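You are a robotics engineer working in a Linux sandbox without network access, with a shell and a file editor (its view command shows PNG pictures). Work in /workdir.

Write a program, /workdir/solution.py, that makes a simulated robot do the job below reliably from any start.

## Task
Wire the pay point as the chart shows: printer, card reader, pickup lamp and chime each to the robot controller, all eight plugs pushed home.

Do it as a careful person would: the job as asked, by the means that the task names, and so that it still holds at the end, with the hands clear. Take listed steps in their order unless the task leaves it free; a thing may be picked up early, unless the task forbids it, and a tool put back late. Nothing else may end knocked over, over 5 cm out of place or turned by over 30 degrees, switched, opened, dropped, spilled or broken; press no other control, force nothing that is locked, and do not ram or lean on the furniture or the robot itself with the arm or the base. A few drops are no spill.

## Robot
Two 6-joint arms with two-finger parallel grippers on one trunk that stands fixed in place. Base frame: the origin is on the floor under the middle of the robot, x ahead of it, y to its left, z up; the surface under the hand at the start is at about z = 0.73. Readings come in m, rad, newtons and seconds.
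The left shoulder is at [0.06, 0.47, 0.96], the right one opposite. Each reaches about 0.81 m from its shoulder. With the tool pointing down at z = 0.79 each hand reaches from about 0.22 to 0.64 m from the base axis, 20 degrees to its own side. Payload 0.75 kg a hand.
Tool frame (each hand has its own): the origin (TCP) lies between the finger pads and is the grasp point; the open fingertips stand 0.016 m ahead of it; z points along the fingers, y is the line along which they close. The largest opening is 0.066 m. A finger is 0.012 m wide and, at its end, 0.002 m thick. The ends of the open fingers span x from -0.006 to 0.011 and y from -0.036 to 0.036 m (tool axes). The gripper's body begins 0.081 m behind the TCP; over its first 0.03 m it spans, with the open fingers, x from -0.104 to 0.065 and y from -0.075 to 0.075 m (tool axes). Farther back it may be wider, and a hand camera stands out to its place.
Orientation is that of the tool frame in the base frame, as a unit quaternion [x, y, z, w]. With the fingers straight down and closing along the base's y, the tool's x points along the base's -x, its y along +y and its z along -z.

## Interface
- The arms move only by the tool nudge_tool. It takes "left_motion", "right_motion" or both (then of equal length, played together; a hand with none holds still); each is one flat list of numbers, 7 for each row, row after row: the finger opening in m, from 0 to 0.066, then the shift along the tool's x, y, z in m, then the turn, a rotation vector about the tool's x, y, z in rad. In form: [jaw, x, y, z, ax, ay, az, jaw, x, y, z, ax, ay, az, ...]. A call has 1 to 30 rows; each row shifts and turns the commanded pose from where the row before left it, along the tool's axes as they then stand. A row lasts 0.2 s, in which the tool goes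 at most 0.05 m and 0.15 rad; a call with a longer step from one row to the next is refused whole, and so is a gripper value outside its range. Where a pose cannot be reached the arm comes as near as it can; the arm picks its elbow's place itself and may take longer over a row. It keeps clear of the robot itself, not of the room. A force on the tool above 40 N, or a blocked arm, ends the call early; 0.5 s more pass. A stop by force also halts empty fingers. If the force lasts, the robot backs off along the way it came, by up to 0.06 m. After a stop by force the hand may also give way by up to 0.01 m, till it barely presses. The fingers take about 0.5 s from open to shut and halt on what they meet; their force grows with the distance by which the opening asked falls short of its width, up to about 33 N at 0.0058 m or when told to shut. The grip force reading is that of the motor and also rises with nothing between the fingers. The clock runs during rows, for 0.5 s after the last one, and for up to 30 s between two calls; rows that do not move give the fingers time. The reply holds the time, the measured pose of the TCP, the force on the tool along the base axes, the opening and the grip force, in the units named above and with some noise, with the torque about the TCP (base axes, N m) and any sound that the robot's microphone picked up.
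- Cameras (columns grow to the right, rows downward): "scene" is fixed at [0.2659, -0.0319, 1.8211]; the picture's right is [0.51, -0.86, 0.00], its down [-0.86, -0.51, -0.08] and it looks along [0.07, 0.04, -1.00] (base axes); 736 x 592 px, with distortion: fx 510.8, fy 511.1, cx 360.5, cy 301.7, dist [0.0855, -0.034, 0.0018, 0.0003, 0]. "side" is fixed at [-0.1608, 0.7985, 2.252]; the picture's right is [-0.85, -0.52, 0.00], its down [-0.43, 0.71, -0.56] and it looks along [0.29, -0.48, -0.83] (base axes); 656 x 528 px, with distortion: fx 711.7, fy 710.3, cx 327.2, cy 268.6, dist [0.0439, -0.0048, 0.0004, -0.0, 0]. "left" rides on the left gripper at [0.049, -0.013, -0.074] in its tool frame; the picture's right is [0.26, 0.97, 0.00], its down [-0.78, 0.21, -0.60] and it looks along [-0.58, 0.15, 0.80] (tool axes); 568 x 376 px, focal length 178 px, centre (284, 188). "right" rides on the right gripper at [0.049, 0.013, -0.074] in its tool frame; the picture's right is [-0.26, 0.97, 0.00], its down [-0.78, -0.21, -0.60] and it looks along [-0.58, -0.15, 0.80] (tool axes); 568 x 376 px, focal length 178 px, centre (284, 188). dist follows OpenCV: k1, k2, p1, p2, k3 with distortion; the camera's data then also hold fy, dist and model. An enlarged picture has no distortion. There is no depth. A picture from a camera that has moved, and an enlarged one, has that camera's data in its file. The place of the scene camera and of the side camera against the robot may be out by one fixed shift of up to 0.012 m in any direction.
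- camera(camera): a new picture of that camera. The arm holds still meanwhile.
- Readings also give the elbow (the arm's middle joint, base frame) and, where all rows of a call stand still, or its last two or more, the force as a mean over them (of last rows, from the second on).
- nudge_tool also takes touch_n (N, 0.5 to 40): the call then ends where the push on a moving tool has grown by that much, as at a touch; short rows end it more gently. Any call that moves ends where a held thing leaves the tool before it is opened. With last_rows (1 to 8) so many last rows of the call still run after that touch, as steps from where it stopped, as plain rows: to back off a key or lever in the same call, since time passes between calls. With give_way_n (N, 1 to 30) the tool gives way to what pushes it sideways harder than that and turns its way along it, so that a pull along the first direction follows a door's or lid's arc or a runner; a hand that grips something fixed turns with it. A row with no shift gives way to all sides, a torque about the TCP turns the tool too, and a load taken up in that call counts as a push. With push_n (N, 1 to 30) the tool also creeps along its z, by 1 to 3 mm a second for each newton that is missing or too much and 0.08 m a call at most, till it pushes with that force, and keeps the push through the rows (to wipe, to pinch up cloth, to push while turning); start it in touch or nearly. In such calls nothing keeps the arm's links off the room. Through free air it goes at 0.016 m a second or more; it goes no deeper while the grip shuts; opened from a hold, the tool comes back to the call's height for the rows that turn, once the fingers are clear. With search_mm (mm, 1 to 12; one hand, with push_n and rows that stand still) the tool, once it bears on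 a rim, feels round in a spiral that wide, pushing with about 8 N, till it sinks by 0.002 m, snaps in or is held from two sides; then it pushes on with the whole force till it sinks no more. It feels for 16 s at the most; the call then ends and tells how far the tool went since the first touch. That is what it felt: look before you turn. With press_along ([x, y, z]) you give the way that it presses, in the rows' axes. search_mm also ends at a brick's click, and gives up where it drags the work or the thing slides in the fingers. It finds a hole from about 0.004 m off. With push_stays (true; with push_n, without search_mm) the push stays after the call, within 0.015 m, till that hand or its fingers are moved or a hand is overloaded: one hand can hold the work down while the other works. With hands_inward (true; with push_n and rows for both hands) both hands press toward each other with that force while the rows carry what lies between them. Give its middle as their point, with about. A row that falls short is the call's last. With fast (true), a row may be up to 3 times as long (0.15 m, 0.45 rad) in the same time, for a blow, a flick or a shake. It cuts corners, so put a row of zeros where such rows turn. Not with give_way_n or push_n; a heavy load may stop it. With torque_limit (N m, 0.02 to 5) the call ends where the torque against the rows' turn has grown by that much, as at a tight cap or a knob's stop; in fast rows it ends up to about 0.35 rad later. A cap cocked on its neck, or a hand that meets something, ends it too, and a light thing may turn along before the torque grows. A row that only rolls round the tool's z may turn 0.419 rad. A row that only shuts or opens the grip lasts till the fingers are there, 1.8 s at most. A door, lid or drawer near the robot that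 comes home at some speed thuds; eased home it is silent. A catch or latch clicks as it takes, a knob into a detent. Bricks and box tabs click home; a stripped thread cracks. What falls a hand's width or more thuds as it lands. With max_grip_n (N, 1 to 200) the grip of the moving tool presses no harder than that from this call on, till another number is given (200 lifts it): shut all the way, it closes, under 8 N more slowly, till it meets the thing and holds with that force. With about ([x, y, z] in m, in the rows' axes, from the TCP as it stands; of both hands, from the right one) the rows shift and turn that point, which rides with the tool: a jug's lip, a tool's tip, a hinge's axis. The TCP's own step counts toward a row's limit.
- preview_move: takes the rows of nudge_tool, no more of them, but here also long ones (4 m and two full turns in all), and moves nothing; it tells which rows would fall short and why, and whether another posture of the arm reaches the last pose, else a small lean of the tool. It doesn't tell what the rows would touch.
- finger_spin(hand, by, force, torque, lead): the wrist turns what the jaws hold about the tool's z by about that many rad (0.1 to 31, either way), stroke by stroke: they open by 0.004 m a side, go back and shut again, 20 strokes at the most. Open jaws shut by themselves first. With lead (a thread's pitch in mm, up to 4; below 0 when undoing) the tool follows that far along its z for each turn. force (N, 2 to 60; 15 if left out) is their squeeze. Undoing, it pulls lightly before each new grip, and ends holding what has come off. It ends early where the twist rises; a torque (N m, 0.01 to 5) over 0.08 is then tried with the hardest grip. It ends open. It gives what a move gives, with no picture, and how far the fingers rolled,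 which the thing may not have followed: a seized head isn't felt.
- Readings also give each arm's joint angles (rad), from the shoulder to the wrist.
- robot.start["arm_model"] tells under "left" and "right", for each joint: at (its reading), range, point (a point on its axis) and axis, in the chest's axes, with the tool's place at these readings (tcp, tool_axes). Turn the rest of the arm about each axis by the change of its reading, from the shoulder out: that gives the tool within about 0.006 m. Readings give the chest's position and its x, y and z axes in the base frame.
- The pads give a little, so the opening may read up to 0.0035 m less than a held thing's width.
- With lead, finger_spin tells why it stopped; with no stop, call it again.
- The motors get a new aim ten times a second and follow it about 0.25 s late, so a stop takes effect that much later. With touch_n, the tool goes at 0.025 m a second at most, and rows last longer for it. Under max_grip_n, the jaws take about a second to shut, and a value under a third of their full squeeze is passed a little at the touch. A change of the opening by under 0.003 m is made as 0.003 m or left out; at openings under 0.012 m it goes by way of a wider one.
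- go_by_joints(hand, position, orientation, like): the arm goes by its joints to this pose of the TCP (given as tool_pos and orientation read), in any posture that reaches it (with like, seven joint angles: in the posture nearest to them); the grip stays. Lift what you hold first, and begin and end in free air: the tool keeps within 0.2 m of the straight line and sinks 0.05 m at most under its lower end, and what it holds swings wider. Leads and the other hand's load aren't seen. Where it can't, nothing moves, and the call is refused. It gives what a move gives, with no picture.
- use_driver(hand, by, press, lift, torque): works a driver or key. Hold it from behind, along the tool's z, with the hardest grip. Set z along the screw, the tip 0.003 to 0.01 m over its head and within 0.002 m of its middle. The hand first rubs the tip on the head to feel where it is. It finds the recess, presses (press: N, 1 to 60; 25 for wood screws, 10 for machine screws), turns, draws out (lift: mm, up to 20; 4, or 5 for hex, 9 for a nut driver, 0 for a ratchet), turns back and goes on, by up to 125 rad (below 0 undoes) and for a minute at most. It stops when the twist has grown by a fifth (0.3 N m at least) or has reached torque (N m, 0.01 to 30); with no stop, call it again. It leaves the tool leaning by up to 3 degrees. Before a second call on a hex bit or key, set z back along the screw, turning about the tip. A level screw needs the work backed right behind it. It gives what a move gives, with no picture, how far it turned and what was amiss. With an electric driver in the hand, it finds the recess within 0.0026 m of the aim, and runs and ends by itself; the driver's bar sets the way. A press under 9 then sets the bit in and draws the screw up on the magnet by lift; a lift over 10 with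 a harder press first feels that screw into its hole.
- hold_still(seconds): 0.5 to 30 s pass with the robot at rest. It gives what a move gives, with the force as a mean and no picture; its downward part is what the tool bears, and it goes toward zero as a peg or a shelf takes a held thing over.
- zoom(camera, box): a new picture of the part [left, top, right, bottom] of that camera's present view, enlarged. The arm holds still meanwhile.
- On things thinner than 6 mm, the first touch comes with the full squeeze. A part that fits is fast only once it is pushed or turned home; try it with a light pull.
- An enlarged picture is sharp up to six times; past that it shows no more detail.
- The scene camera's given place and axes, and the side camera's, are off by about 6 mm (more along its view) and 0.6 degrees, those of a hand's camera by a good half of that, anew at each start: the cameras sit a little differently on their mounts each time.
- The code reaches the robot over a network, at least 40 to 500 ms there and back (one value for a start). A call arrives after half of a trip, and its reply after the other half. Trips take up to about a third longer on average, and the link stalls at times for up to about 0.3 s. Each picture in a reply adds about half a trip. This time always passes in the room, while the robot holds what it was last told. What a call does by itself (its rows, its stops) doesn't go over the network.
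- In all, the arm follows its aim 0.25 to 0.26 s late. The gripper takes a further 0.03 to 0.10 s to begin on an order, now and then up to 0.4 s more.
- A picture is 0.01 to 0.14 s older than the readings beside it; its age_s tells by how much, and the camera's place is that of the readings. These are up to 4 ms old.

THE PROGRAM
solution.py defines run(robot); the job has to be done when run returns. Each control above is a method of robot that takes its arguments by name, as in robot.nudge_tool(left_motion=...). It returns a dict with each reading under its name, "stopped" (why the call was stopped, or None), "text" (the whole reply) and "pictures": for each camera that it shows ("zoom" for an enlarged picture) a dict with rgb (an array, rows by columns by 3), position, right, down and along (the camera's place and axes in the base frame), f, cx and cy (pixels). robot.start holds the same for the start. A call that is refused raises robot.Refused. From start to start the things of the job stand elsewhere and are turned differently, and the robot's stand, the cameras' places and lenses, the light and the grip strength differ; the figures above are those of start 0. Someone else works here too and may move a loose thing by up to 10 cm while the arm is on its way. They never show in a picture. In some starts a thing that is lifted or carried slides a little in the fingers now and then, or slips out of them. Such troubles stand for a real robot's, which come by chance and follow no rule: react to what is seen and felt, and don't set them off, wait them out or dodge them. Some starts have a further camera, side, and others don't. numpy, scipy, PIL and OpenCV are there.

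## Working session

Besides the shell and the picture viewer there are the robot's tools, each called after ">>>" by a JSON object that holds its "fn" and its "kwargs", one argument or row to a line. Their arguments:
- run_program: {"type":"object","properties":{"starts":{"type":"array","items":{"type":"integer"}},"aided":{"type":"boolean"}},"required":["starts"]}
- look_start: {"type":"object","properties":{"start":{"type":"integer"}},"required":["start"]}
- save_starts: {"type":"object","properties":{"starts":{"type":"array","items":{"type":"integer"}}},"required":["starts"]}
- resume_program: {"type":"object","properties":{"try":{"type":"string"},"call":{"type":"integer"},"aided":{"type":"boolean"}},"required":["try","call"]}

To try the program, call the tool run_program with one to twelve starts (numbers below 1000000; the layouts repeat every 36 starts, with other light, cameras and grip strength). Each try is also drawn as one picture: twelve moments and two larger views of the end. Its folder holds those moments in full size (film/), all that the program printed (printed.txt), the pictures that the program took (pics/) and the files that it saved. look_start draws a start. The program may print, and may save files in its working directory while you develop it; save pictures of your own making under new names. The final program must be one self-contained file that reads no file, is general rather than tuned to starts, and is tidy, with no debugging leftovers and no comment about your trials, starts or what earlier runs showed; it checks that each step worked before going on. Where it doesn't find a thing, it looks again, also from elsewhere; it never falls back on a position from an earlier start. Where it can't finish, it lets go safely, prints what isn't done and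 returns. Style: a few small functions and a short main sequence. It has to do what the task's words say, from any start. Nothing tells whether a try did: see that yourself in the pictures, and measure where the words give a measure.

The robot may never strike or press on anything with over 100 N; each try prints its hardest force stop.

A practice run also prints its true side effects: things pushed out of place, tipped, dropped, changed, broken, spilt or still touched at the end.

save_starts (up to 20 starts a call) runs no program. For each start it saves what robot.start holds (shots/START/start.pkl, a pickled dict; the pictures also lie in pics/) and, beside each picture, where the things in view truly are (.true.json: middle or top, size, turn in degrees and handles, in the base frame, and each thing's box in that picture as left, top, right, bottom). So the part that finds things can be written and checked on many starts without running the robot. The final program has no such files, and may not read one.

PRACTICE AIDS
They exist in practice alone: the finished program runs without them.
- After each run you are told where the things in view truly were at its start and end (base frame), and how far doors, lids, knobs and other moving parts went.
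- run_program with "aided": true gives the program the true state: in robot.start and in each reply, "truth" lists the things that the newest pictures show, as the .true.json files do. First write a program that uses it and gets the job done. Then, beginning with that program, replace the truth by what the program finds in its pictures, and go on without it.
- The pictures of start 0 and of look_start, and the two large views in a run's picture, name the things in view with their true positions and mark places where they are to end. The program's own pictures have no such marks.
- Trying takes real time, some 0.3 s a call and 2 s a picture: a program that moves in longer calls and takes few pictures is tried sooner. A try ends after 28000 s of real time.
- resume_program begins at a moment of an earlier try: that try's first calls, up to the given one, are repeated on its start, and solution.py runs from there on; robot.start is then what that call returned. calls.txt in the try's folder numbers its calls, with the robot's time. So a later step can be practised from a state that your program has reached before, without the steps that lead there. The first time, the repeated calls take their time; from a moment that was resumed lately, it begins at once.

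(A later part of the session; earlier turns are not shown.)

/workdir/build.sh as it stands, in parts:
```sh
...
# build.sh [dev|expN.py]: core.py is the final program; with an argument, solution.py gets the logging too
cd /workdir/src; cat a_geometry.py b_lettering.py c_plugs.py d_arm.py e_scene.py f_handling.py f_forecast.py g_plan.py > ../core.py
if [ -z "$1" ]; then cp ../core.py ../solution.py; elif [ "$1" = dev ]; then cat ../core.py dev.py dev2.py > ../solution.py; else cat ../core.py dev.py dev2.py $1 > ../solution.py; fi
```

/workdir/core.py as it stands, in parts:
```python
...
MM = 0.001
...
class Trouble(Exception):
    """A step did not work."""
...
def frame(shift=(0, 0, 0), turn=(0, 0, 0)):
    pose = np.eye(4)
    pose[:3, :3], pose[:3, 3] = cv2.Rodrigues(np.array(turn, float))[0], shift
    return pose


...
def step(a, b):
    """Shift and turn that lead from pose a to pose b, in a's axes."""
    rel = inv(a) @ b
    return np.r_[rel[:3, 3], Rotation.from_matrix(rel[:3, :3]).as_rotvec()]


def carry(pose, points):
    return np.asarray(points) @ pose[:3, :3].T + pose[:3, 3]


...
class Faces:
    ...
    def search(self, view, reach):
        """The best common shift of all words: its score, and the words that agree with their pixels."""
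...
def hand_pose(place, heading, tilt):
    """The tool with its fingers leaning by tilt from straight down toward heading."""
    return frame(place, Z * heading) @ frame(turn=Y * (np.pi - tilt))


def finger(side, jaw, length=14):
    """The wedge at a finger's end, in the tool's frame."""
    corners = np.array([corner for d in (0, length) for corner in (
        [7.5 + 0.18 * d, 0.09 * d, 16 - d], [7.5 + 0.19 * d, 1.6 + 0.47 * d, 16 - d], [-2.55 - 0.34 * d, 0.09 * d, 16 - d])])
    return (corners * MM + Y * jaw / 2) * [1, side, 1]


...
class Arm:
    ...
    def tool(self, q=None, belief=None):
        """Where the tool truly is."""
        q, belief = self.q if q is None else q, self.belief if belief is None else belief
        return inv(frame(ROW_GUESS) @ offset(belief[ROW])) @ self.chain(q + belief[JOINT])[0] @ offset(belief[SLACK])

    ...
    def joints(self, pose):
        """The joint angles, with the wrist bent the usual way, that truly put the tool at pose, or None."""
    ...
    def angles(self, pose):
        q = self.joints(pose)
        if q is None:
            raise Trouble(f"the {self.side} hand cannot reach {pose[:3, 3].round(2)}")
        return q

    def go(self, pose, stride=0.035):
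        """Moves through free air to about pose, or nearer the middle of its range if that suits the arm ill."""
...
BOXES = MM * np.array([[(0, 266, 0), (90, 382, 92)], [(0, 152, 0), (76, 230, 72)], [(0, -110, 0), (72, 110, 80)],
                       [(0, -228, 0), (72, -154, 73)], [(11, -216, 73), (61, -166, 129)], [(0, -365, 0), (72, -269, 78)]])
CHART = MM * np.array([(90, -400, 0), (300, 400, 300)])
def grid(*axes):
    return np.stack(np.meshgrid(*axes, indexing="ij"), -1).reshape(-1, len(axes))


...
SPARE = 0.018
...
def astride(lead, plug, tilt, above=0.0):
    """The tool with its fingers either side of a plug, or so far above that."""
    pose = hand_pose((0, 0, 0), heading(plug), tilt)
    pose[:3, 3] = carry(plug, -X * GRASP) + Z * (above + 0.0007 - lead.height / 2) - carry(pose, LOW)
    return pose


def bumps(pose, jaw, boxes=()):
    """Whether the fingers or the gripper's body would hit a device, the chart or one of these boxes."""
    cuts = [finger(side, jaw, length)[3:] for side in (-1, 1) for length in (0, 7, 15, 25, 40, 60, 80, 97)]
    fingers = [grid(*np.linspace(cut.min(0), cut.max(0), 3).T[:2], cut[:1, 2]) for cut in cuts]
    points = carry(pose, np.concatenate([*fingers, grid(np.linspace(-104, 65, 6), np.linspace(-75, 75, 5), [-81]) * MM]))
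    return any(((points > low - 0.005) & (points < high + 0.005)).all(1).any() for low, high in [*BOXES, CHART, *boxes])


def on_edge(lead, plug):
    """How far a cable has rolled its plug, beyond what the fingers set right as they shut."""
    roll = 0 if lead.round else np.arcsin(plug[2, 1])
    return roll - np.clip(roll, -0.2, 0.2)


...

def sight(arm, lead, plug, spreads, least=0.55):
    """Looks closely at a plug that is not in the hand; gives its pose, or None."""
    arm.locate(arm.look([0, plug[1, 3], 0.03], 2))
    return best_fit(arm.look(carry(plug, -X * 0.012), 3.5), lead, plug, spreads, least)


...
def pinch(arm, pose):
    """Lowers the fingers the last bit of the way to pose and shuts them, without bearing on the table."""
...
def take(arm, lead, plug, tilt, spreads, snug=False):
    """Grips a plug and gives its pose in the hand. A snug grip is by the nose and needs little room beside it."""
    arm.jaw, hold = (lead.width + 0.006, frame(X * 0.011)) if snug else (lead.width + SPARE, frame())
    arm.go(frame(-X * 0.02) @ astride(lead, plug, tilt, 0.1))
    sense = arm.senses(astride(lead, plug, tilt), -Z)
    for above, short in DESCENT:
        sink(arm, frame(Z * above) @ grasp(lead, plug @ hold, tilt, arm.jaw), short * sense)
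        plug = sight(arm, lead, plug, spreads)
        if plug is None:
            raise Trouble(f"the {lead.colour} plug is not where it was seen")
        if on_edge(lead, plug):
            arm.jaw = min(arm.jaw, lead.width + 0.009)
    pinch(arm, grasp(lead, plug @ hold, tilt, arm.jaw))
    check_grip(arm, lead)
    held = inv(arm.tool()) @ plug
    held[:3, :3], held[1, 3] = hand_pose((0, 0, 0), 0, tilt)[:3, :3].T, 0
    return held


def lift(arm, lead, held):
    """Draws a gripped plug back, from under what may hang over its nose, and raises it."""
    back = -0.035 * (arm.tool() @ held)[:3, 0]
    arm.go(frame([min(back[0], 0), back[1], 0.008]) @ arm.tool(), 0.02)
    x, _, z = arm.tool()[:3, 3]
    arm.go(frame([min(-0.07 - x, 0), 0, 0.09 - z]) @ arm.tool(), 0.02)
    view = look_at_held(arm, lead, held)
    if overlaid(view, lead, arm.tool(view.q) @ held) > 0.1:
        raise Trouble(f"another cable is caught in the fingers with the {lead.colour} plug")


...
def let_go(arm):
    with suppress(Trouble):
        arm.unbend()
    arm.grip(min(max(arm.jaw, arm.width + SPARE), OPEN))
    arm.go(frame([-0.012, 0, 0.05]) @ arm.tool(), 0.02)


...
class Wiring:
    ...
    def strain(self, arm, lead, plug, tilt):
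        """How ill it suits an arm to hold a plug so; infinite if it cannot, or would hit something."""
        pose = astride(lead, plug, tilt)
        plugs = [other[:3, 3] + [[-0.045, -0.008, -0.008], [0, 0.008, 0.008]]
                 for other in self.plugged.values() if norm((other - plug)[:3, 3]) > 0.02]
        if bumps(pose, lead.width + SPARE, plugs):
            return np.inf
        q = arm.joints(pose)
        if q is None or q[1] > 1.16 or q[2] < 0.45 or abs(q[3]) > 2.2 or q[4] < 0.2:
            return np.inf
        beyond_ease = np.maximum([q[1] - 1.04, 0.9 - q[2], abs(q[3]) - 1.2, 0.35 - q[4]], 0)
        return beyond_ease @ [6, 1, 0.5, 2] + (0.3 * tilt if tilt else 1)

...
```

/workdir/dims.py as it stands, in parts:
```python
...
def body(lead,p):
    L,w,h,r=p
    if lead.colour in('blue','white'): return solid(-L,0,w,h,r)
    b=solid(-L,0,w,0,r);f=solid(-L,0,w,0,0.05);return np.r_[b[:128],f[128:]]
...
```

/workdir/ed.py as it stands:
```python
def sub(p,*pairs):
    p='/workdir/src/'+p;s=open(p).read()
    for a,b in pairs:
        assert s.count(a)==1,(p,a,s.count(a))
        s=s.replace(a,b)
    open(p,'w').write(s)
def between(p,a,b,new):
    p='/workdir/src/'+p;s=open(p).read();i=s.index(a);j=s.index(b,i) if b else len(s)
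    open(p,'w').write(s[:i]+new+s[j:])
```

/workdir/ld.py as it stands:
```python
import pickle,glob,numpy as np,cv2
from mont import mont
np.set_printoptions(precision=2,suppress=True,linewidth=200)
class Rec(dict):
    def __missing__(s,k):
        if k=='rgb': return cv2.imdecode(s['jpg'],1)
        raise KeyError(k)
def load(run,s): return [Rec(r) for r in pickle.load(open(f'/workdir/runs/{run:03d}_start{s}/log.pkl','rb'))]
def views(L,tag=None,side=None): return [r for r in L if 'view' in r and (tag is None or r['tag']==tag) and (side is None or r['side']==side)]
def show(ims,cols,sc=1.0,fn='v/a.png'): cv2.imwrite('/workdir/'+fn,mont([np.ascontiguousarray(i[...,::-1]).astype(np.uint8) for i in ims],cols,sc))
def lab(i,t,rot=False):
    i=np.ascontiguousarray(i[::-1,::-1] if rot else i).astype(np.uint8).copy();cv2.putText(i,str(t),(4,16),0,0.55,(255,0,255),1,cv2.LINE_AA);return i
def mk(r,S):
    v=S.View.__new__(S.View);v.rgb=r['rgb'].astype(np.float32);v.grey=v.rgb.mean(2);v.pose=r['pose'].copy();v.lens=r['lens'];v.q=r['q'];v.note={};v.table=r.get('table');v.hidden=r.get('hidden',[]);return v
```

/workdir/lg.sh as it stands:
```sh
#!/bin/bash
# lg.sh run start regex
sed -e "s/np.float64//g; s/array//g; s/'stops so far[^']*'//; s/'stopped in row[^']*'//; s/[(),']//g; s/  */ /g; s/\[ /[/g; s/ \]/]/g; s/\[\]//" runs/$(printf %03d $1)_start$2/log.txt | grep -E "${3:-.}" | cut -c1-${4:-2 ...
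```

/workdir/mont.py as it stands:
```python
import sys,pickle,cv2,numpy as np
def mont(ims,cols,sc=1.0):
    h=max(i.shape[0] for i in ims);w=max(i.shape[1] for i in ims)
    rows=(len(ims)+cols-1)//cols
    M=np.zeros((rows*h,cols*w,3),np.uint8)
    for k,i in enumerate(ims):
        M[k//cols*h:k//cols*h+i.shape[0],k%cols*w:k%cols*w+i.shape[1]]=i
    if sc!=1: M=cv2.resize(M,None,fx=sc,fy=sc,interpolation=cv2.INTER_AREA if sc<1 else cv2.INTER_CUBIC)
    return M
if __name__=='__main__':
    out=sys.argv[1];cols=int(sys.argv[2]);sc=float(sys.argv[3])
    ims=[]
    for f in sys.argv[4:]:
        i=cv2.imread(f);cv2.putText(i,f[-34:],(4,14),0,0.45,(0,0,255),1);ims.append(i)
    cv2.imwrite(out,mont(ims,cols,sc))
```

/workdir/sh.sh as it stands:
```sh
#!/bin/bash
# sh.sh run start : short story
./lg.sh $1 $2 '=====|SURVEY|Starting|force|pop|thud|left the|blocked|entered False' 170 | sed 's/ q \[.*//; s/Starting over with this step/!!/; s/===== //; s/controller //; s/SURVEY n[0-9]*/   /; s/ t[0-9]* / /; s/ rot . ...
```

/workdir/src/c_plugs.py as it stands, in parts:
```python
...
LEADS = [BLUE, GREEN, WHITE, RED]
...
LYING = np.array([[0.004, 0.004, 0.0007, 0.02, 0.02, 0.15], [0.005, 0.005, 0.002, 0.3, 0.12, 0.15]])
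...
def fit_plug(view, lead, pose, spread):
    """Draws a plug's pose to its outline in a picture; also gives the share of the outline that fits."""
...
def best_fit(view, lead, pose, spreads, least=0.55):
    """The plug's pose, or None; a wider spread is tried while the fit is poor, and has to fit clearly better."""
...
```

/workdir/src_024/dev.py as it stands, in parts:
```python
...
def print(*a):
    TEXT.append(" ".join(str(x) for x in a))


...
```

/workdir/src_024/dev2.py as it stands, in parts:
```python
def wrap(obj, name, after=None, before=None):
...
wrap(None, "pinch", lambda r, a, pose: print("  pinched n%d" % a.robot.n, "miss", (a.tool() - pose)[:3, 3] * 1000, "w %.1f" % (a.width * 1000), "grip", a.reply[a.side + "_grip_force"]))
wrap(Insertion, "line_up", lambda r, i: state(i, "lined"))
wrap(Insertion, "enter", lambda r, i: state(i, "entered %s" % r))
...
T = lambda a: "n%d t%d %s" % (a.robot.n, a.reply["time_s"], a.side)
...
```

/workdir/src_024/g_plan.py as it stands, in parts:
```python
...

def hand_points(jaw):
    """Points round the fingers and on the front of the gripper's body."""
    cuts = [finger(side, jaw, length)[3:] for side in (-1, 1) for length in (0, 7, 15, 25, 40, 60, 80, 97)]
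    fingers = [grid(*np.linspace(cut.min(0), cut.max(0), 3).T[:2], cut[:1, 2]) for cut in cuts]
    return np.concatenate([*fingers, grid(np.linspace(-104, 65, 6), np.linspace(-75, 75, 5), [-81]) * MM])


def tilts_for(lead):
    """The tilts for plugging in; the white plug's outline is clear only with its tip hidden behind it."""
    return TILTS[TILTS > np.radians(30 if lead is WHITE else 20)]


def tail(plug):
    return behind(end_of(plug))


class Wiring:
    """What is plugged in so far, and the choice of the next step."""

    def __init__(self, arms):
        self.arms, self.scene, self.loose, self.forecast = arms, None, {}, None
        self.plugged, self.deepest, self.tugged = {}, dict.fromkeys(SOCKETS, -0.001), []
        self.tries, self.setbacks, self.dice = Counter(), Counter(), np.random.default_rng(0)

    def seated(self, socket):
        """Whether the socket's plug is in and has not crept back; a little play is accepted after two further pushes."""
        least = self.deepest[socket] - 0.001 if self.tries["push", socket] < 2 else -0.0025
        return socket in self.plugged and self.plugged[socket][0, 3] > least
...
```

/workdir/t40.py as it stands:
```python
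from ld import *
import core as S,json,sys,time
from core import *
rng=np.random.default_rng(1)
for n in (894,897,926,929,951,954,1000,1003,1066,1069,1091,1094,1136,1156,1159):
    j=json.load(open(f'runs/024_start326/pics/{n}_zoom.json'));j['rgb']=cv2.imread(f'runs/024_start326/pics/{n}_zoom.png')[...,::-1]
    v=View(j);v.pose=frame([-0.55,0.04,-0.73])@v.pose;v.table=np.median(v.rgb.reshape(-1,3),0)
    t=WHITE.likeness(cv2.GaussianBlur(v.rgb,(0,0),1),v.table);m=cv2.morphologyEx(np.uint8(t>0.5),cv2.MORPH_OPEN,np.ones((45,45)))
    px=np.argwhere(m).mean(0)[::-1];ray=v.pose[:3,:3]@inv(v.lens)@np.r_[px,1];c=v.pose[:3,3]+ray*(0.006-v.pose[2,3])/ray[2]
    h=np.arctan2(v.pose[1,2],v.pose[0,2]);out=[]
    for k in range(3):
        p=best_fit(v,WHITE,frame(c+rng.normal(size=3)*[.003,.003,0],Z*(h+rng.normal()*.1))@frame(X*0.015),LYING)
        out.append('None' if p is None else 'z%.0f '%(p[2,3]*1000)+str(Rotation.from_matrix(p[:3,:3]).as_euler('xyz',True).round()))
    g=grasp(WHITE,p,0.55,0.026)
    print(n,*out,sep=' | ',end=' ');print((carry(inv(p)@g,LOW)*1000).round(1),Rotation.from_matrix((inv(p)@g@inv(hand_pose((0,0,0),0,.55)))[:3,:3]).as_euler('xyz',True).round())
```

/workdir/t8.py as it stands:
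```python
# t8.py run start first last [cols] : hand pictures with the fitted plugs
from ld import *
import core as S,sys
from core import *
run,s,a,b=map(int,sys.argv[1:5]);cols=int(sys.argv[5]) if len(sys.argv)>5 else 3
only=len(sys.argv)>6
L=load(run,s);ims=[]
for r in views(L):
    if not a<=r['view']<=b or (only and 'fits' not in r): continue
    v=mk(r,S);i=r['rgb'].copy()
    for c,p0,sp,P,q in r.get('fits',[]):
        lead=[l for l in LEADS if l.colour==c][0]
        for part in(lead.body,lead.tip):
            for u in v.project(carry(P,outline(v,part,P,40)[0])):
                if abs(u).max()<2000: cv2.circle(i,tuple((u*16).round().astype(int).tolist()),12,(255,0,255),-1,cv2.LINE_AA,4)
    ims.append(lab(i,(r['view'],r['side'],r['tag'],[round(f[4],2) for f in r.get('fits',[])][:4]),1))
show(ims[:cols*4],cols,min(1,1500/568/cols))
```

```bash
cd /workdir && python - <<'E'
from ed import *
between('c_plugs.py','    guesses = [(pose','    return plug','''    for spread in spreads:
        if quality < 0.85:
            rolls = (0, -0.55, 0.55) if spread[3] > 0.2 and not lead.round else (0,)
            guesses = [frame(Z * 0.005 * abs(roll)) @ pose @ frame(turn=X * roll) for roll in rolls]
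            fit = max((fit_plug(view, lead, guess, spread) for guess in guesses), key=lambda fit: fit[1])
            plug, quality = fit if fit[1] > quality + 0.1 else (plug, quality)
''')
E
./build.sh && python t40.py | cut -c1-80 && nproc && cat > t41.py <<'E'
# new against logged close fits of lying white/blue plugs
from ld import *
import core as S,glob,re
from core import *
from multiprocessing import Pool
def job(d):
    run,s=map(int,re.search(r'(\d+)_start(\d+)',d).groups());out=[];n=0
    for r in load(run,s):
        if 'fits' in r and r['lens'][0,0]>500 and r['width']>0.02 and r['fits'][0][0] in('white','blue') and r['fits'][0][1][2,3]<0.02 and len(r['fits'])>1:
            best,bq=None,0.45;n+=1
            for c,p0,sp,P,q in r['fits']:
                if q>bq+0.1: best,bq=P,q
            lead=[l for l in LEADS if l.colour==c][0];p=best_fit(mk(r,S),lead,p0,LYING)
            f=lambda p:'None' if p is None else 'z%.1f '%(p[2,3]*1000)+str(Rotation.from_matrix(p[:3,:3]).as_euler('xyz',True).round())
            if (p is None)!=(best is None) or p is not None and (on_edge(lead,p) or norm(step(p,best)[:3])>0.0015): out.append('%d %d %d %s q%.2f %s -> %s'%(run,s,r['view'],c,bq,f(best),f(p)))
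    return n,out
D=[d for d in sorted(glob.glob('runs/0[12][0-9]_start*/log.pkl')) if int(d[5:8])>=15]
cv2.setNumThreads(1)
R=Pool(4).map(job,D)
print(sum(r[0] for r in R));print('\n'.join(l for r in R for l in r[1]))
E
OMP_NUM_THREADS=1 OPENBLAS_NUM_THREADS=1 timeout 560 python t41.py
```

```text
894 | z7 [ 13.   9. -25.] | z7 [ 11.   8. -25.] | z8 [ 11.   8. -25.] [-18.3  -1
897 | z8 [ 11.   9. -25.] | z7 [ 13.   9. -25.] | z8 [ 11.   9. -25.] [-18.2  -1
926 | z8 [35.  1. 17.] | z8 [35.  1. 17.] | z8 [35.  1. 17.] [-19.    0.7  -2.7]
929 | z8 [35.  1. 17.] | z8 [35.  1. 17.] | z8 [35.  1. 17.] [-19.    0.6  -2.7]
951 | z8 [34.  1. 17.] | z8 [34.  3. 17.] | z8 [34.  1. 17.] [-18.9   0.4  -3.1]
954 | z8 [34.  1. 17.] | z8 [34.  1. 17.] | z8 [34.  1. 17.] [-18.9   0.5  -2.9]
1000 | z10 [37. -0. 14.] | z10 [-24.   1.  14.] | z10 [37. -0. 14.] [-19.    0.2
1003 | z10 [36. -0. 14.] | z10 [36. -0. 14.] | z10 [36. -0. 14.] [-19.   -0.1  -
1066 | z8 [33.  3. 11.] | z8 [33.  3. 11.] | z8 [33.  3. 11.] [-18.8   0.   -3.5
1069 | z8 [33.  3. 11.] | z8 [33.  3. 11.] | z8 [33.  3. 11.] [-18.8   0.   -3.5
1091 | z9 [32.  2. 10.] | z9 [32.  2. 10.] | z9 [32.  2. 10.] [-18.8  -0.7  -4.6
1094 | z10 [32.  2. 10.] | z10 [32.  2. 10.] | z10 [32.  2. 10.] [-18.8  -0.8  -
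1136 | z8 [29.  5. -3.] | z8 [29.  5. -3.] | z8 [29.  5. -3.] [-18.6  -0.6  -4.3
1156 | z9 [29.  4. -3.] | z9 [29.  4. -3.] | z9 [29.  4. -3.] [-18.6  -1.1  -5.2
1159 | z9 [29.  4. -3.] | z9 [29.  4. -3.] | z9 [29.  4. -3.] [-18.6  -1.1  -5.2
2
86
15 102 418 blue q0.76 z7.0 [ 5. -3. 44.] -> z7.9 [-1. -2. 44.]
15 104 133 blue q0.77 z6.3 [  5.  -3. -18.] -> z7.3 [  0.  -0. -18.]
15 79 365 blue q0.80 z7.3 [ 5. -3.  7.] -> z8.3 [-0. -1.  7.]
16 124 188 blue q0.80 z5.8 [-6. -1. 18.] -> z7.1 [-0. -1. 18.]
17 147 111 blue q0.76 z6.2 [-6. -1. 10.] -> z7.4 [ 0. -1. 11.]
17 147 514 white q1.00 z8.8 [-16.   9.   7.] -> z8.8 [-16.   9.   7.]
17 154 138 blue q0.99 z7.2 [-0. -0.  6.] -> z5.6 [-8. -0.  6.]
18 157 93 blue q0.76 z5.7 [ -6.  -3. -33.] -> z7.1 [  0.  -1. -32.]
18 163 87 blue q0.78 z5.8 [  4.  -4. -18.] -> z7.4 [ -1.  -1. -18.]
19 169 470 white q0.45 None -> z9.2 [ 90.   3. -93.]
19 173 466 blue q0.66 z6.0 [  3.  -3. -74.] -> z7.0 [ -0.  -1. -75.]
19 178 434 blue q0.74 z6.2 [ -4.  -3. -40.] -> z7.4 [  0.  -1. -39.]
20 187 161 blue q0.80 z6.1 [ 5. -2.  2.] -> z7.9 [-0. -1.  2.]
20 213 218 blue q0.78 z6.4 [ 5. -3. 18.] -> z7.4 [-0. -1. 17.]
21 182 91 blue q0.81 z5.4 [ 6. -2.  1.] -> z6.9 [-0. -1.  1.]
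21 183 327 blue q0.81 z5.3 [-5. -2. 10.] -> z7.2 [ 0. -1. 11.]
21 202 61 blue q0.79 z6.2 [ 5. -2.  8.] -> z7.4 [ 0. -0.  8.]
21 208 363 blue q0.74 z6.1 [ 5. -3. 16.] -> z7.1 [-1. -2. 16.]
21 209 227 blue q0.78 z5.9 [  5.  -3. -25.] -> z6.9 [ -0.  -1. -25.]
```

```bash
cd /workdir && ./sh.sh 19 169 110 | tail -14; python t8.py 19 169 440 560 4 1
```

```text
plug_in n414 R red -212 -358 -84 lamp POWER tilt 22
    w:-172 -48 -93-167 -36 -98
relay n466 R white -172 -48 -93 -130 26 0 tilt 10
!!: the white plug is not where it was seen.
    w:-172 -48 -92-167 -37 -98
tug n490 L -166 4 90 [0. 0.06 0.]
    w:-144 -17 -90
relay n515 R white -144 -17 -90 -95 26 0 tilt 10
    w:-48 1 -30
tug n544 L -99 32 150 [-0.08 0. 0.]
    w:-124 -35 -60
relay n569 R white -124 -35 -60 -130 26 0 tilt 10
    w:-80 -15 -33
plug_in n600 R white -80 -15 -33 PAY tilt 38
```

View /workdir/v/a.png

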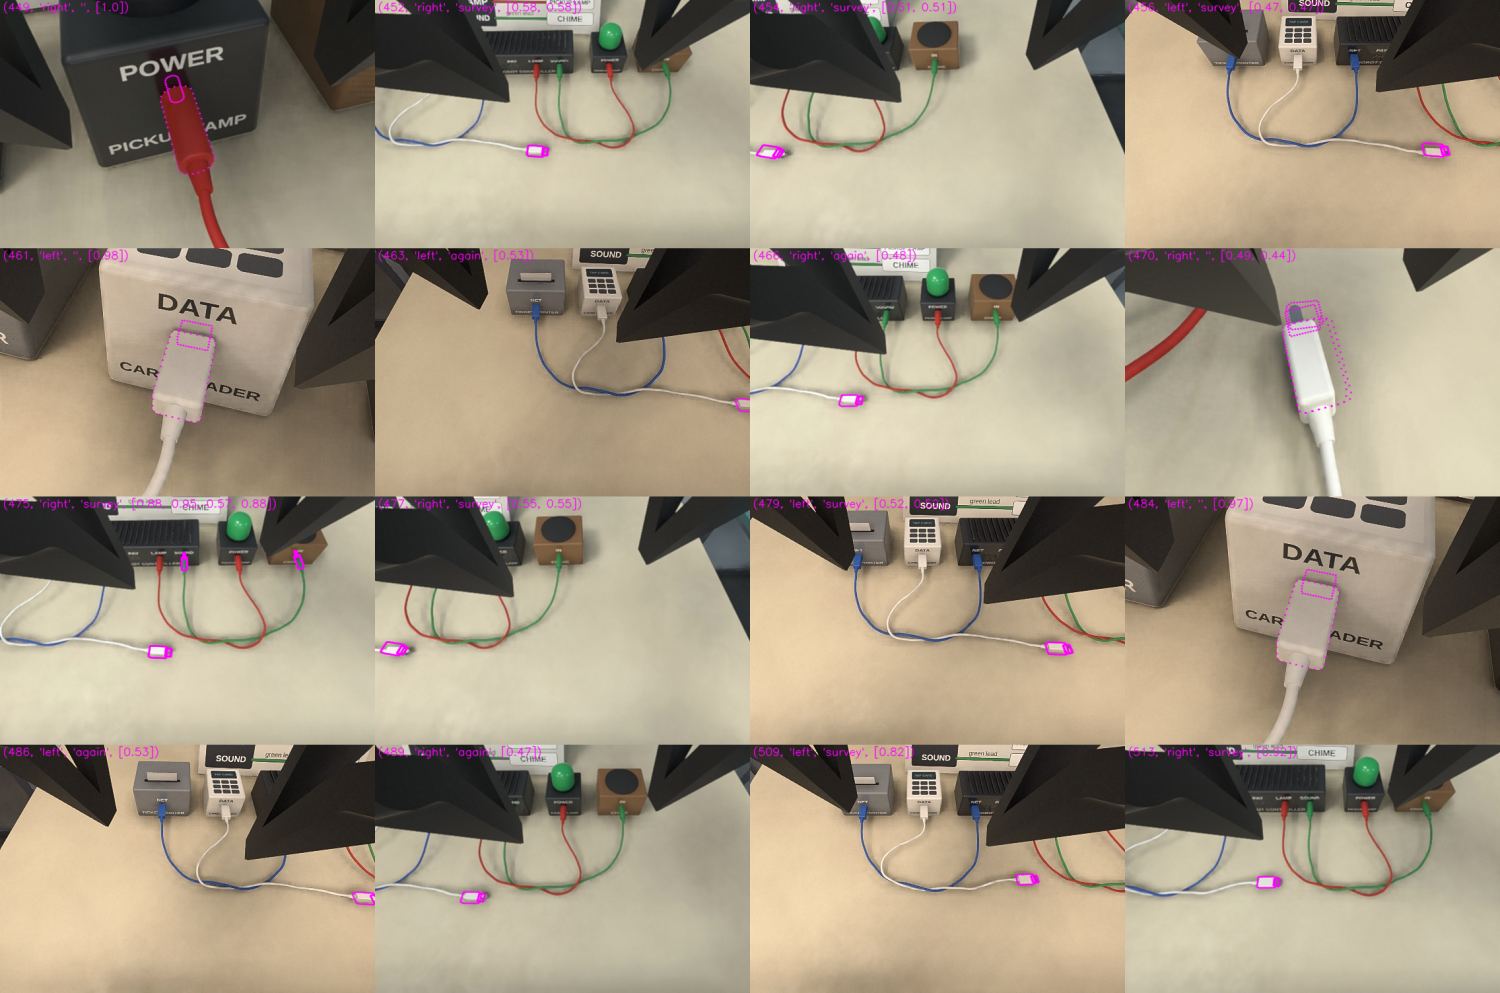

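```bash
cd /workdir && python - <<'E'
from ed import *
between('f_handling.py','def bumps(','def sight(arm','''def hand_points(jaw):
    """Points round the fingers and on the front of the gripper's body."""
    cuts = [finger(side, jaw, length)[3:] for side in (-1, 1) for length in (0, 7, 15, 25, 40, 60, 80, 97)]
    fingers = [grid(*np.linspace(cut.min(0), cut.max(0), 3).T[:2], cut[:1, 2]) for cut in cuts]
    return np.concatenate([*fingers, grid(np.linspace(-104, 65, 6), np.linspace(-75, 75, 5), [-81]) * MM])


def bumps(points, boxes=()):
    """Whether any of the points is in or near a device, the chart or one of these boxes."""
    return any(((points > low - 0.005) & (points < high + 0.005)).all(1).any() for low, high in [*BOXES, CHART, *boxes])


def on_edge(lead, plug):
    """How far its cable has rolled a plug, beyond what the fingers set right as they shut."""
    roll = 0 if lead.round else np.arctan2(plug[2, 1], plug[2, 2])
    return roll - np.clip(roll, -0.2, 0.2)


def grasp(lead, plug, tilt, jaw):
    """The tool astride a plug and clear of the table; where there is room, it rolls with a plug that lies on an edge."""
    level = astride(lead, plug, tilt, max(lead.height / 2 + 0.0008 - plug[2, 3], 0))
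    rolled = plug @ frame(turn=X * on_edge(lead, plug)) @ inv(plug) @ level
    points = carry(rolled, hand_points(jaw))
    return frame(Z * max(0.0008 - points[:, 2].min(), 0)) @ rolled if on_edge(lead, plug) and not bumps(points) else level


''')
sub('f_handling.py',('''        if plug is None:
            raise Trouble(f"the {lead.colour} plug is not where it was seen")
''','''        if plug is None or abs(on_edge(lead, plug)) > 0.55:
            raise Trouble(f"the {lead.colour} plug does not lie as it seemed to")
'''))
sub('g_plan.py',('bumps(pose, lead.width + SPARE, plugs)','bumps(carry(pose, hand_points(lead.width + SPARE)), plugs)'))
sub('dev2.py',('''wrap(Insertion, "line_up"''','''wrap(None, "sight", lambda r, a, lead, *k: r is not None and r[2, 3] < 0.025 and on_edge(lead, r) and print("  EDGE n%d" % a.robot.n, lead.colour, "z %.1f" % (r[2, 3] * 1000), Rotation.from_matrix(r[:3, :3]).as_euler("xyz", True).round()))
wrap(Insertion, "line_up"'''))
E
./build.sh exp9.py && python -m pyflakes core.py; python -c "import solution"
```

```text
python3.13: No module named pyflakes
```

>>> {"fn": "resume_program", "kwargs": {
  "try": "024_start326",
  "call": 917
}}

```text
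start 326: the program ran to its end; ended at 2342 s after 146 calls; force stops 0; side effects: none; picture: runs/026_start326/film.png
truly, at the start (base frame, m): blue lead middle [0.331, 0.105, 0.734]; blue plug middle [0.38, -0.027, 0.737], turned -124.0 degrees; blue plug middle [0.471, 0.11, 0.737], turned -124.0 degrees; white lead middle [0.241, 0.157, 0.733]; white plug middle [0.363, 0.092, 0.736], turned -83.0 degrees; white plug middle [0.34, 0.254, 0.736], turned -82.0 degrees; red lead middle [0.422, -0.458, 0.733]; red plug middle [0.504, -0.345, 0.736], turned -72.0 degrees; red plug middle [0.554, -0.501, 0.736], turned -72.0 degrees; green lead middle [0.311, -0.176, 0.733]; green plug middle [0.407, -0.074, 0.736], turned -79.0 degrees; green plug middle [0.438, -0.235, 0.736], turned -79.0 degrees
truly, at the end (base frame, m): blue lead middle [0.431, 0.147, 0.746]; blue plug middle [0.526, 0.028, 0.772], turned -90.0 degrees; blue plug middle [0.526, 0.272, 0.772], turned -90.0 degrees; white lead middle [0.431, 0.038, 0.748]; white plug middle [0.524, -0.024, 0.772], turned -89.0 degrees; white plug middle [0.524, 0.14, 0.772], turned -90.0 degrees; red lead middle [0.433, -0.117, 0.765]; red plug middle [0.525, -0.076, 0.772], turned -90.0 degrees; red plug middle [0.525, -0.24, 0.772], turned -91.0 degrees; green lead middle [0.424, -0.246, 0.748]; green plug middle [0.527, -0.128, 0.772], turned -90.0 degrees; green plug middle [0.527, -0.365, 0.772], turned -90.0 degrees
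keys True
All eight plugs are home. 1 steps 0 troubles
```

```bash
cd /workdir; ./lg.sh 26 326 '=====|EDGE|pinched|looked|lined|entered|lean|fit .* white|HEARD|INSPECT.*PAY' 150 | head -50; python t8.py 26 326 55 115 4 1
```

```text
 fit 47 white 0.23 [1.1 -1. 0. 13.4 13.2 5.1]
 fit 51 white 0.31 [0.5 -0.8 -0.1 1.9 13.5 -3.2]
 INSPECT n51 controller PAY None
 fit 61 white 0.99 [1.5 -0.2 0.8 -10. -3.9 -10.3]
===== plug_in n65 t2127 right white -128 49 15 controller PAY tilt 32 q [0.9 1.04 0.89 -0.55 0.91 1.2]
 fit 70 white 0.33 [4.6 1.3 -0.4 -49.8 -9.4 39.5]
 fit 70 white 0.55 [-7.1 2.5 7.9 -67.9 261.8 6.9]
 fit 70 white 0.67 [-1.3 0.5 3.3 121.5 23. 21.6]
 fit 70 white 0.99 [-0.9 3.1 0.9 76.4 16.4 2.3]
 EDGE n70 white z 10.5 [35. 1. 17.]
 fit 73 white 0.95 [-0.2 -0.5 0.3 -4.7 2.4 -3.]
 EDGE n73 white z 10.5 [34. 1. 16.]
 pinched n76 miss [-0.52 -1.94 1.12] w 16.3 grip 25.4
 fit 85 white 0.71 [3.7 -0.1 -0.6 -0.8 -97.8 3.8]
 fit 85 white 0.75 [4.4 -0.1 -0.8 8.9 -116.1 8.9]
 fit 85 white 0.73 [4.4 -0.1 -0.8 13.8 -117.5 11.6]
 looked n85 tip [-92.19 -173.54 35.81] rot [408. -32. 270.] F [3. 1.5 -2.1] w 15.8 slip [3.7 -0.6 -97.8]
 fit 91 white 0.30 [-0.4 -0. 0.5 0. 4.9 0.2]
 fit 91 white 0.70 [-3.4 -0. 0.1 1.7 120. -5.2]
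 fit 91 white 0.74 [-3.6 -0.2 -0. 0.8 136.5 -13.1]
 fit 91 white 0.57 [2.4 -2.1 -4.2 -14.1 73.1 -10.5]
 looked n91 tip [-58.54 1.22 39.36] rot [3. 123. -17.] F [-2.3 -4. 0.4] w 15.8 slip [0.4 -0.9 22.2]
 fit 95 white 0.84 [-0. 0. 0.3 0. -3.4 -0.2]
 fit 95 white 0.84 [-0.2 0.1 0.4 0.5 -2.4 0.1]
 fit 95 white 0.84 [-0.3 0.1 0.4 2.8 -2.7 1.]
 fit 95 white 0.84 [-0.2 0.1 0.4 4.9 -3.5 1.6]
 looked n95 tip [-14.58 2.95 1.37] rot [4. -4. 9.] F [-2.3 -3.5 0.2] w 15.8 slip [0.4 -0.6 18.8]
 lined n97 tip [-3.86 0.58 -0.06] rot [2. -3. 0.] F [-2.9 -4.5 1.5] w 15.8 slip [0.4 -0.6 18.8]
 HEARD 99 nudge_tool [heard: snap]
 entered True n99 tip [8.8 0.27 -1.16] rot [-13. 60. 32.] F [-0.3 -1.8 -0.4] w 15.8 slip [0.4 -0.6 18.8]
 lean 12 n100 tip [9.23 -0.21 -0.99] rot [-4. 3. 2.] F [-11.51 1.99 -0.87] w 15.8 slip [0.4 -0.6 18.8]
 lean 17 n101 tip [9.44 -0.13 -1.04] rot [-2. 1. 2.] F [-15.66 0.99 2.52] w 15.8 slip [0.4 -0.6 18.8]
 fit 111 white 0.98 [1.4 0.2 1. -5.6 -8.4 20.4]
 INSPECT n111 controller PAY [-0.6 0.2 1. -5.6 -8.4 20.4]
 fit 127 white 0.99 [1.3 0.2 1. -2.3 -6.9 20.9]
 INSPECT n127 controller PAY [-0.7 0.2 1. -2.3 -6.9 20.9]
 fit 139 white 0.98 [1.6 -0.1 0.9 -12.2 -6.4 -6.5]
```

View /workdir/v/a.png

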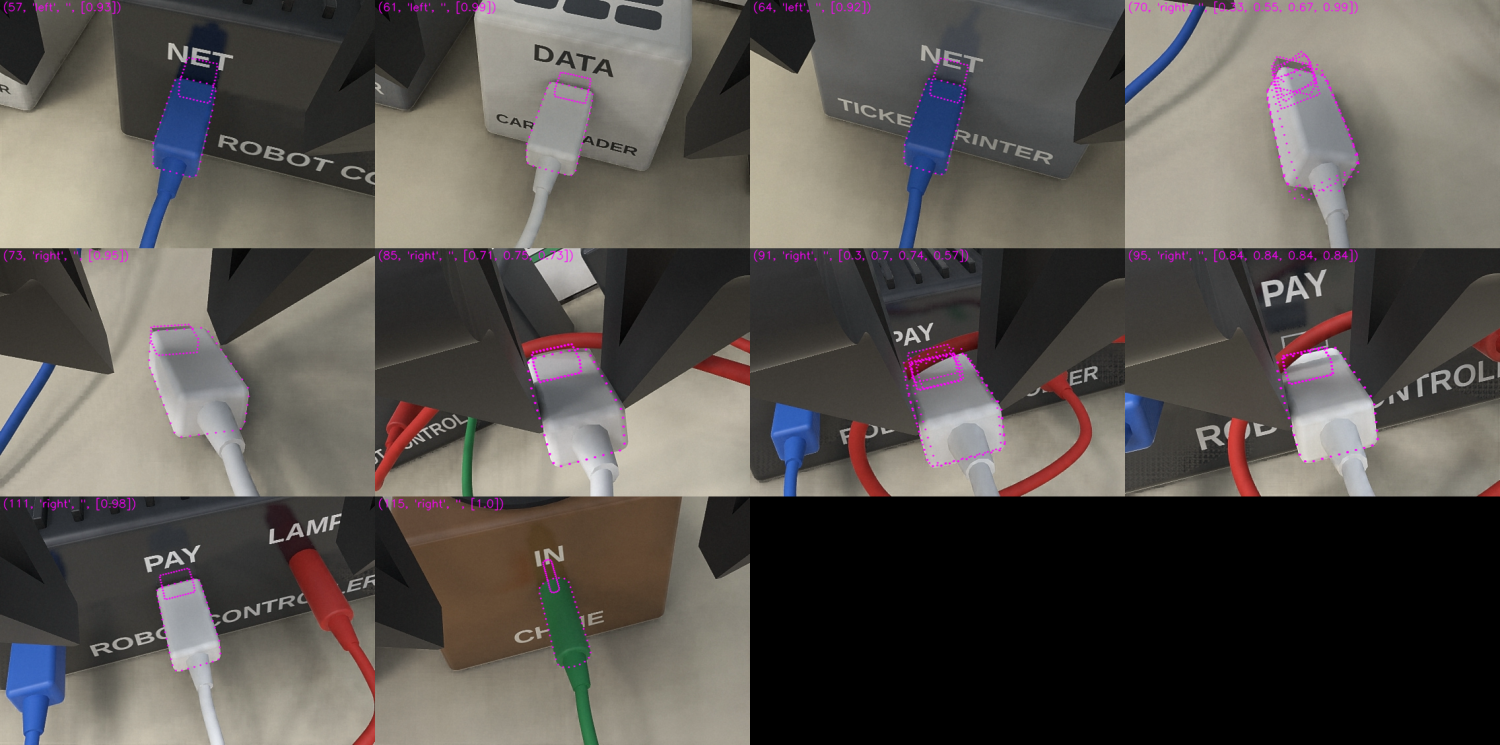

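```bash
cd /workdir && python - <<'E'
from ld import *
for r in load(26,326):
    if 'reply' in r and 65<=r['n']<=92 and r['call']=='nudge_tool':
        p=r['reply'];print(r['n'],len(r['args'].get('right_motion',[]))//7,np.array(p['right_tool_pos'])*1000,np.array(p['right_joint angles'])[[0,1,3,4,5,6]],p['right_ft_force'],p['right_width'])
E
```

```text
65 0 [ 339.5 -405.5 1079.8] [ 0.2  -0.27  1.8   0.03  1.57 -0.02] [0.3, 0.2, 0.0] 0.066
66 30 [363.3 -84.1 893.8] [ 1.06  0.41  1.63 -0.49  0.92  1.02] [-1.3, -2.0, 0.6] 0.035
67 8 [371.5 -10.2 849. ] [ 1.12  0.62  1.48 -0.61  0.76  1.25] [-0.6, -2.8, 0.2] 0.035
68 4 [391.3  -8.3 804.8] [ 1.08  0.72  1.46 -0.67  0.66  1.31] [-1.7, -1.6, 1.6] 0.035
71 14 [391.5  -7.6 769.1] [ 0.98  0.72  1.68 -0.8   0.11  1.6 ] [0.3, 0.6, -1.5] 0.0259
74 6 [392.1  -7.8 769.3] [ 0.98  0.72  1.69 -1.03  0.09  1.83] [0.2, 0.5, 1.1] 0.0259
75 4 [389.8 -11.4 753.8] [ 0.98  0.75  1.69 -1.1   0.09  1.91] [-0.1, -1.7, 3.3] 0.0259
76 3 [389.4  -9.9 754.6] [ 0.98  0.75  1.69 -1.15  0.08  1.95] [-0.3, -0.7, 0.8] 0.0163
77 30 [385.8 -35.8 755.9] [0.92 0.7  1.75 0.2  0.1  0.56] [1.5, 3.7, 2.1] 0.0163
78 30 [383.7 -72.7 755. ] [ 0.84  0.64  1.89  1.59  0.13 -0.87] [1.1, 3.9, 0.4] 0.0163
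79 30 [ 386.2 -117.   752.4] [ 0.81  0.59  2.05  2.96  0.16 -2.28] [1.7, 2.4, -1.7] 0.0163
80 2 [ 386.2 -118.4  753. ] [ 0.81  0.59  2.06  3.    0.16 -2.32] [2.0, 2.2, -2.3] 0.0163
81 2 [ 385.2 -117.3  761.2] [ 0.82  0.57  2.07  3.03  0.16 -2.36] [1.8, 2.0, -2.4] 0.0161
82 29 [ 415.7 -204.4  819.8] [ 0.56  0.33  2.21  1.87  0.2  -1.41] [1.0, 2.0, -2.4] 0.0158
83 3 [ 417.  -212.7  820.8] [ 0.54  0.32  2.22  1.79  0.19 -1.34] [3.0, 1.5, -2.1] 0.0158
86 30 [ 430.3 -150.6  830. ] [ 0.56  0.44  1.92  0.96  0.47 -0.41] [-2.6, -0.9, 0.7] 0.0158
87 30 [445.9 -80.6 831.5] [0.76 0.63 1.44 0.11 0.76 0.56] [-2.2, -2.0, 1.5] 0.0158
88 22 [458.2 -32.8 832.8] [ 0.96  0.81  1.15 -0.48  0.96  1.23] [-2.2, -3.8, 0.4] 0.0158
89 3 [451.7 -20.2 831. ] [ 0.98  0.83  1.1  -0.45  0.98  1.23] [-2.3, -4.0, 0.4] 0.0158
92 7 [475.7  -9.9 809.8] [ 0.98  0.9   1.12 -0.66  0.84  1.36] [0.4, -0.6, 0.6] 0.0158
```

```bash
cd /workdir && python - <<'E'
from ed import *
between('f_handling.py','def grasp(','def sight(arm','''def grasp(arm, lead, plug, tilt):
    """The tool astride a plug and clear of the table; it rolls with a plug on an edge as far as room and wrist allow."""
    level = astride(lead, plug, tilt, max(lead.height / 2 + 0.0008 - plug[2, 3], 0))
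    for roll in np.trim_zeros(on_edge(lead, plug) * np.array([1, 0.75, 0.5])):
        pose = plug @ frame(turn=X * roll) @ inv(plug) @ level
        points, q = carry(pose, hand_points(arm.jaw)), arm.joints(pose)
        if q is not None and abs(q - arm.angles(level)).max() < 1 and not bumps(points):
            return frame(Z * max(0.0008 - points[:, 2].min(), 0)) @ pose
    return level


def unrolled(tool):
    """The tool with its fingers at one height."""
    across = tool[:3, 1]
    return tool @ frame(turn=tool[:3, :3].T @ np.cross(across, across * [1, 1, 0]) / norm(across[:2]))


''')
sub('f_handling.py',
('frame(Z * above) @ grasp(lead, plug @ hold, tilt, arm.jaw)','frame(Z * above) @ grasp(arm, lead, plug @ hold, tilt)'),
('pinch(arm, grasp(lead, plug @ hold, tilt, arm.jaw))','pinch(arm, grasp(arm, lead, plug @ hold, tilt))'),
('back[1], 0.008]) @ arm.tool(), 0.02)','back[1], 0.008]) @ unrolled(arm.tool()), 0.02)'),
('arm.go(frame([-0.012, 0, 0.05]) @ arm.tool(), 0.02)','arm.go(frame([-0.012, 0, 0.05]) @ unrolled(arm.tool()), 0.02)'))
E
./build.sh; python - <<'E'
from core import *
np.set_printoptions(precision=3,suppress=True)
h=hand_pose((.1,.2,.02),0.3,0.55);a=frame(turn=Z*0.3)[:3,0]
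for r in (0,0.02,0.4,-0.5):
    t=frame(h[:3,3],a*r)@frame(-h[:3,3])@h
    print(r,step(h,unrolled(t)))
print(np.trim_zeros(np.float64(0)*np.array([1,.75,.5])),np.trim_zeros(-0.3*np.array([1,.75,.5])))
E
./build.sh exp9.py
```

```text
0 [-0.  0.  0.  0.  0. -0.]
0.02 [-0.  0.  0. -0. -0.  0.]
0.4 [-0.     0.     0.    -0.009 -0.     0.006]
-0.5 [-0.     0.     0.     0.018 -0.    -0.011]
[] [-0.3   -0.225 -0.15 ]
```

>>> {"fn": "resume_program", "kwargs": {
  "try": "024_start326",
  "call": 917
}}

```text
start 326: the program ran to its end; ended at 2316 s after 150 calls; force stops 0; side effects: none; picture: runs/027_start326/film.png
truly, at the start (base frame, m): blue lead middle [0.331, 0.105, 0.734]; blue plug middle [0.38, -0.027, 0.737], turned -124.0 degrees; blue plug middle [0.471, 0.11, 0.737], turned -124.0 degrees; white lead middle [0.241, 0.157, 0.733]; white plug middle [0.363, 0.092, 0.736], turned -83.0 degrees; white plug middle [0.34, 0.254, 0.736], turned -82.0 degrees; red lead middle [0.422, -0.458, 0.733]; red plug middle [0.504, -0.345, 0.736], turned -72.0 degrees; red plug middle [0.554, -0.501, 0.736], turned -72.0 degrees; green lead middle [0.311, -0.176, 0.733]; green plug middle [0.407, -0.074, 0.736], turned -79.0 degrees; green plug middle [0.438, -0.235, 0.736], turned -79.0 degrees
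truly, at the end (base frame, m): blue lead middle [0.425, 0.143, 0.749]; blue plug middle [0.526, 0.028, 0.772], turned -90.0 degrees; blue plug middle [0.526, 0.272, 0.772], turned -90.0 degrees; white lead middle [0.426, 0.09, 0.75]; white plug middle [0.525, -0.024, 0.772], turned -90.0 degrees; white plug middle [0.524, 0.14, 0.772], turned -90.0 degrees; red lead middle [0.416, -0.161, 0.749]; red plug middle [0.525, -0.076, 0.772], turned -90.0 degrees; red plug middle [0.525, -0.24, 0.772], turned -90.0 degrees; green lead middle [0.424, -0.246, 0.748]; green plug middle [0.527, -0.128, 0.772], turned -90.0 degrees; green plug middle [0.527, -0.365, 0.772], turned -90.0 degrees
keys True
All eight plugs are home. 1 steps 0 troubles
```

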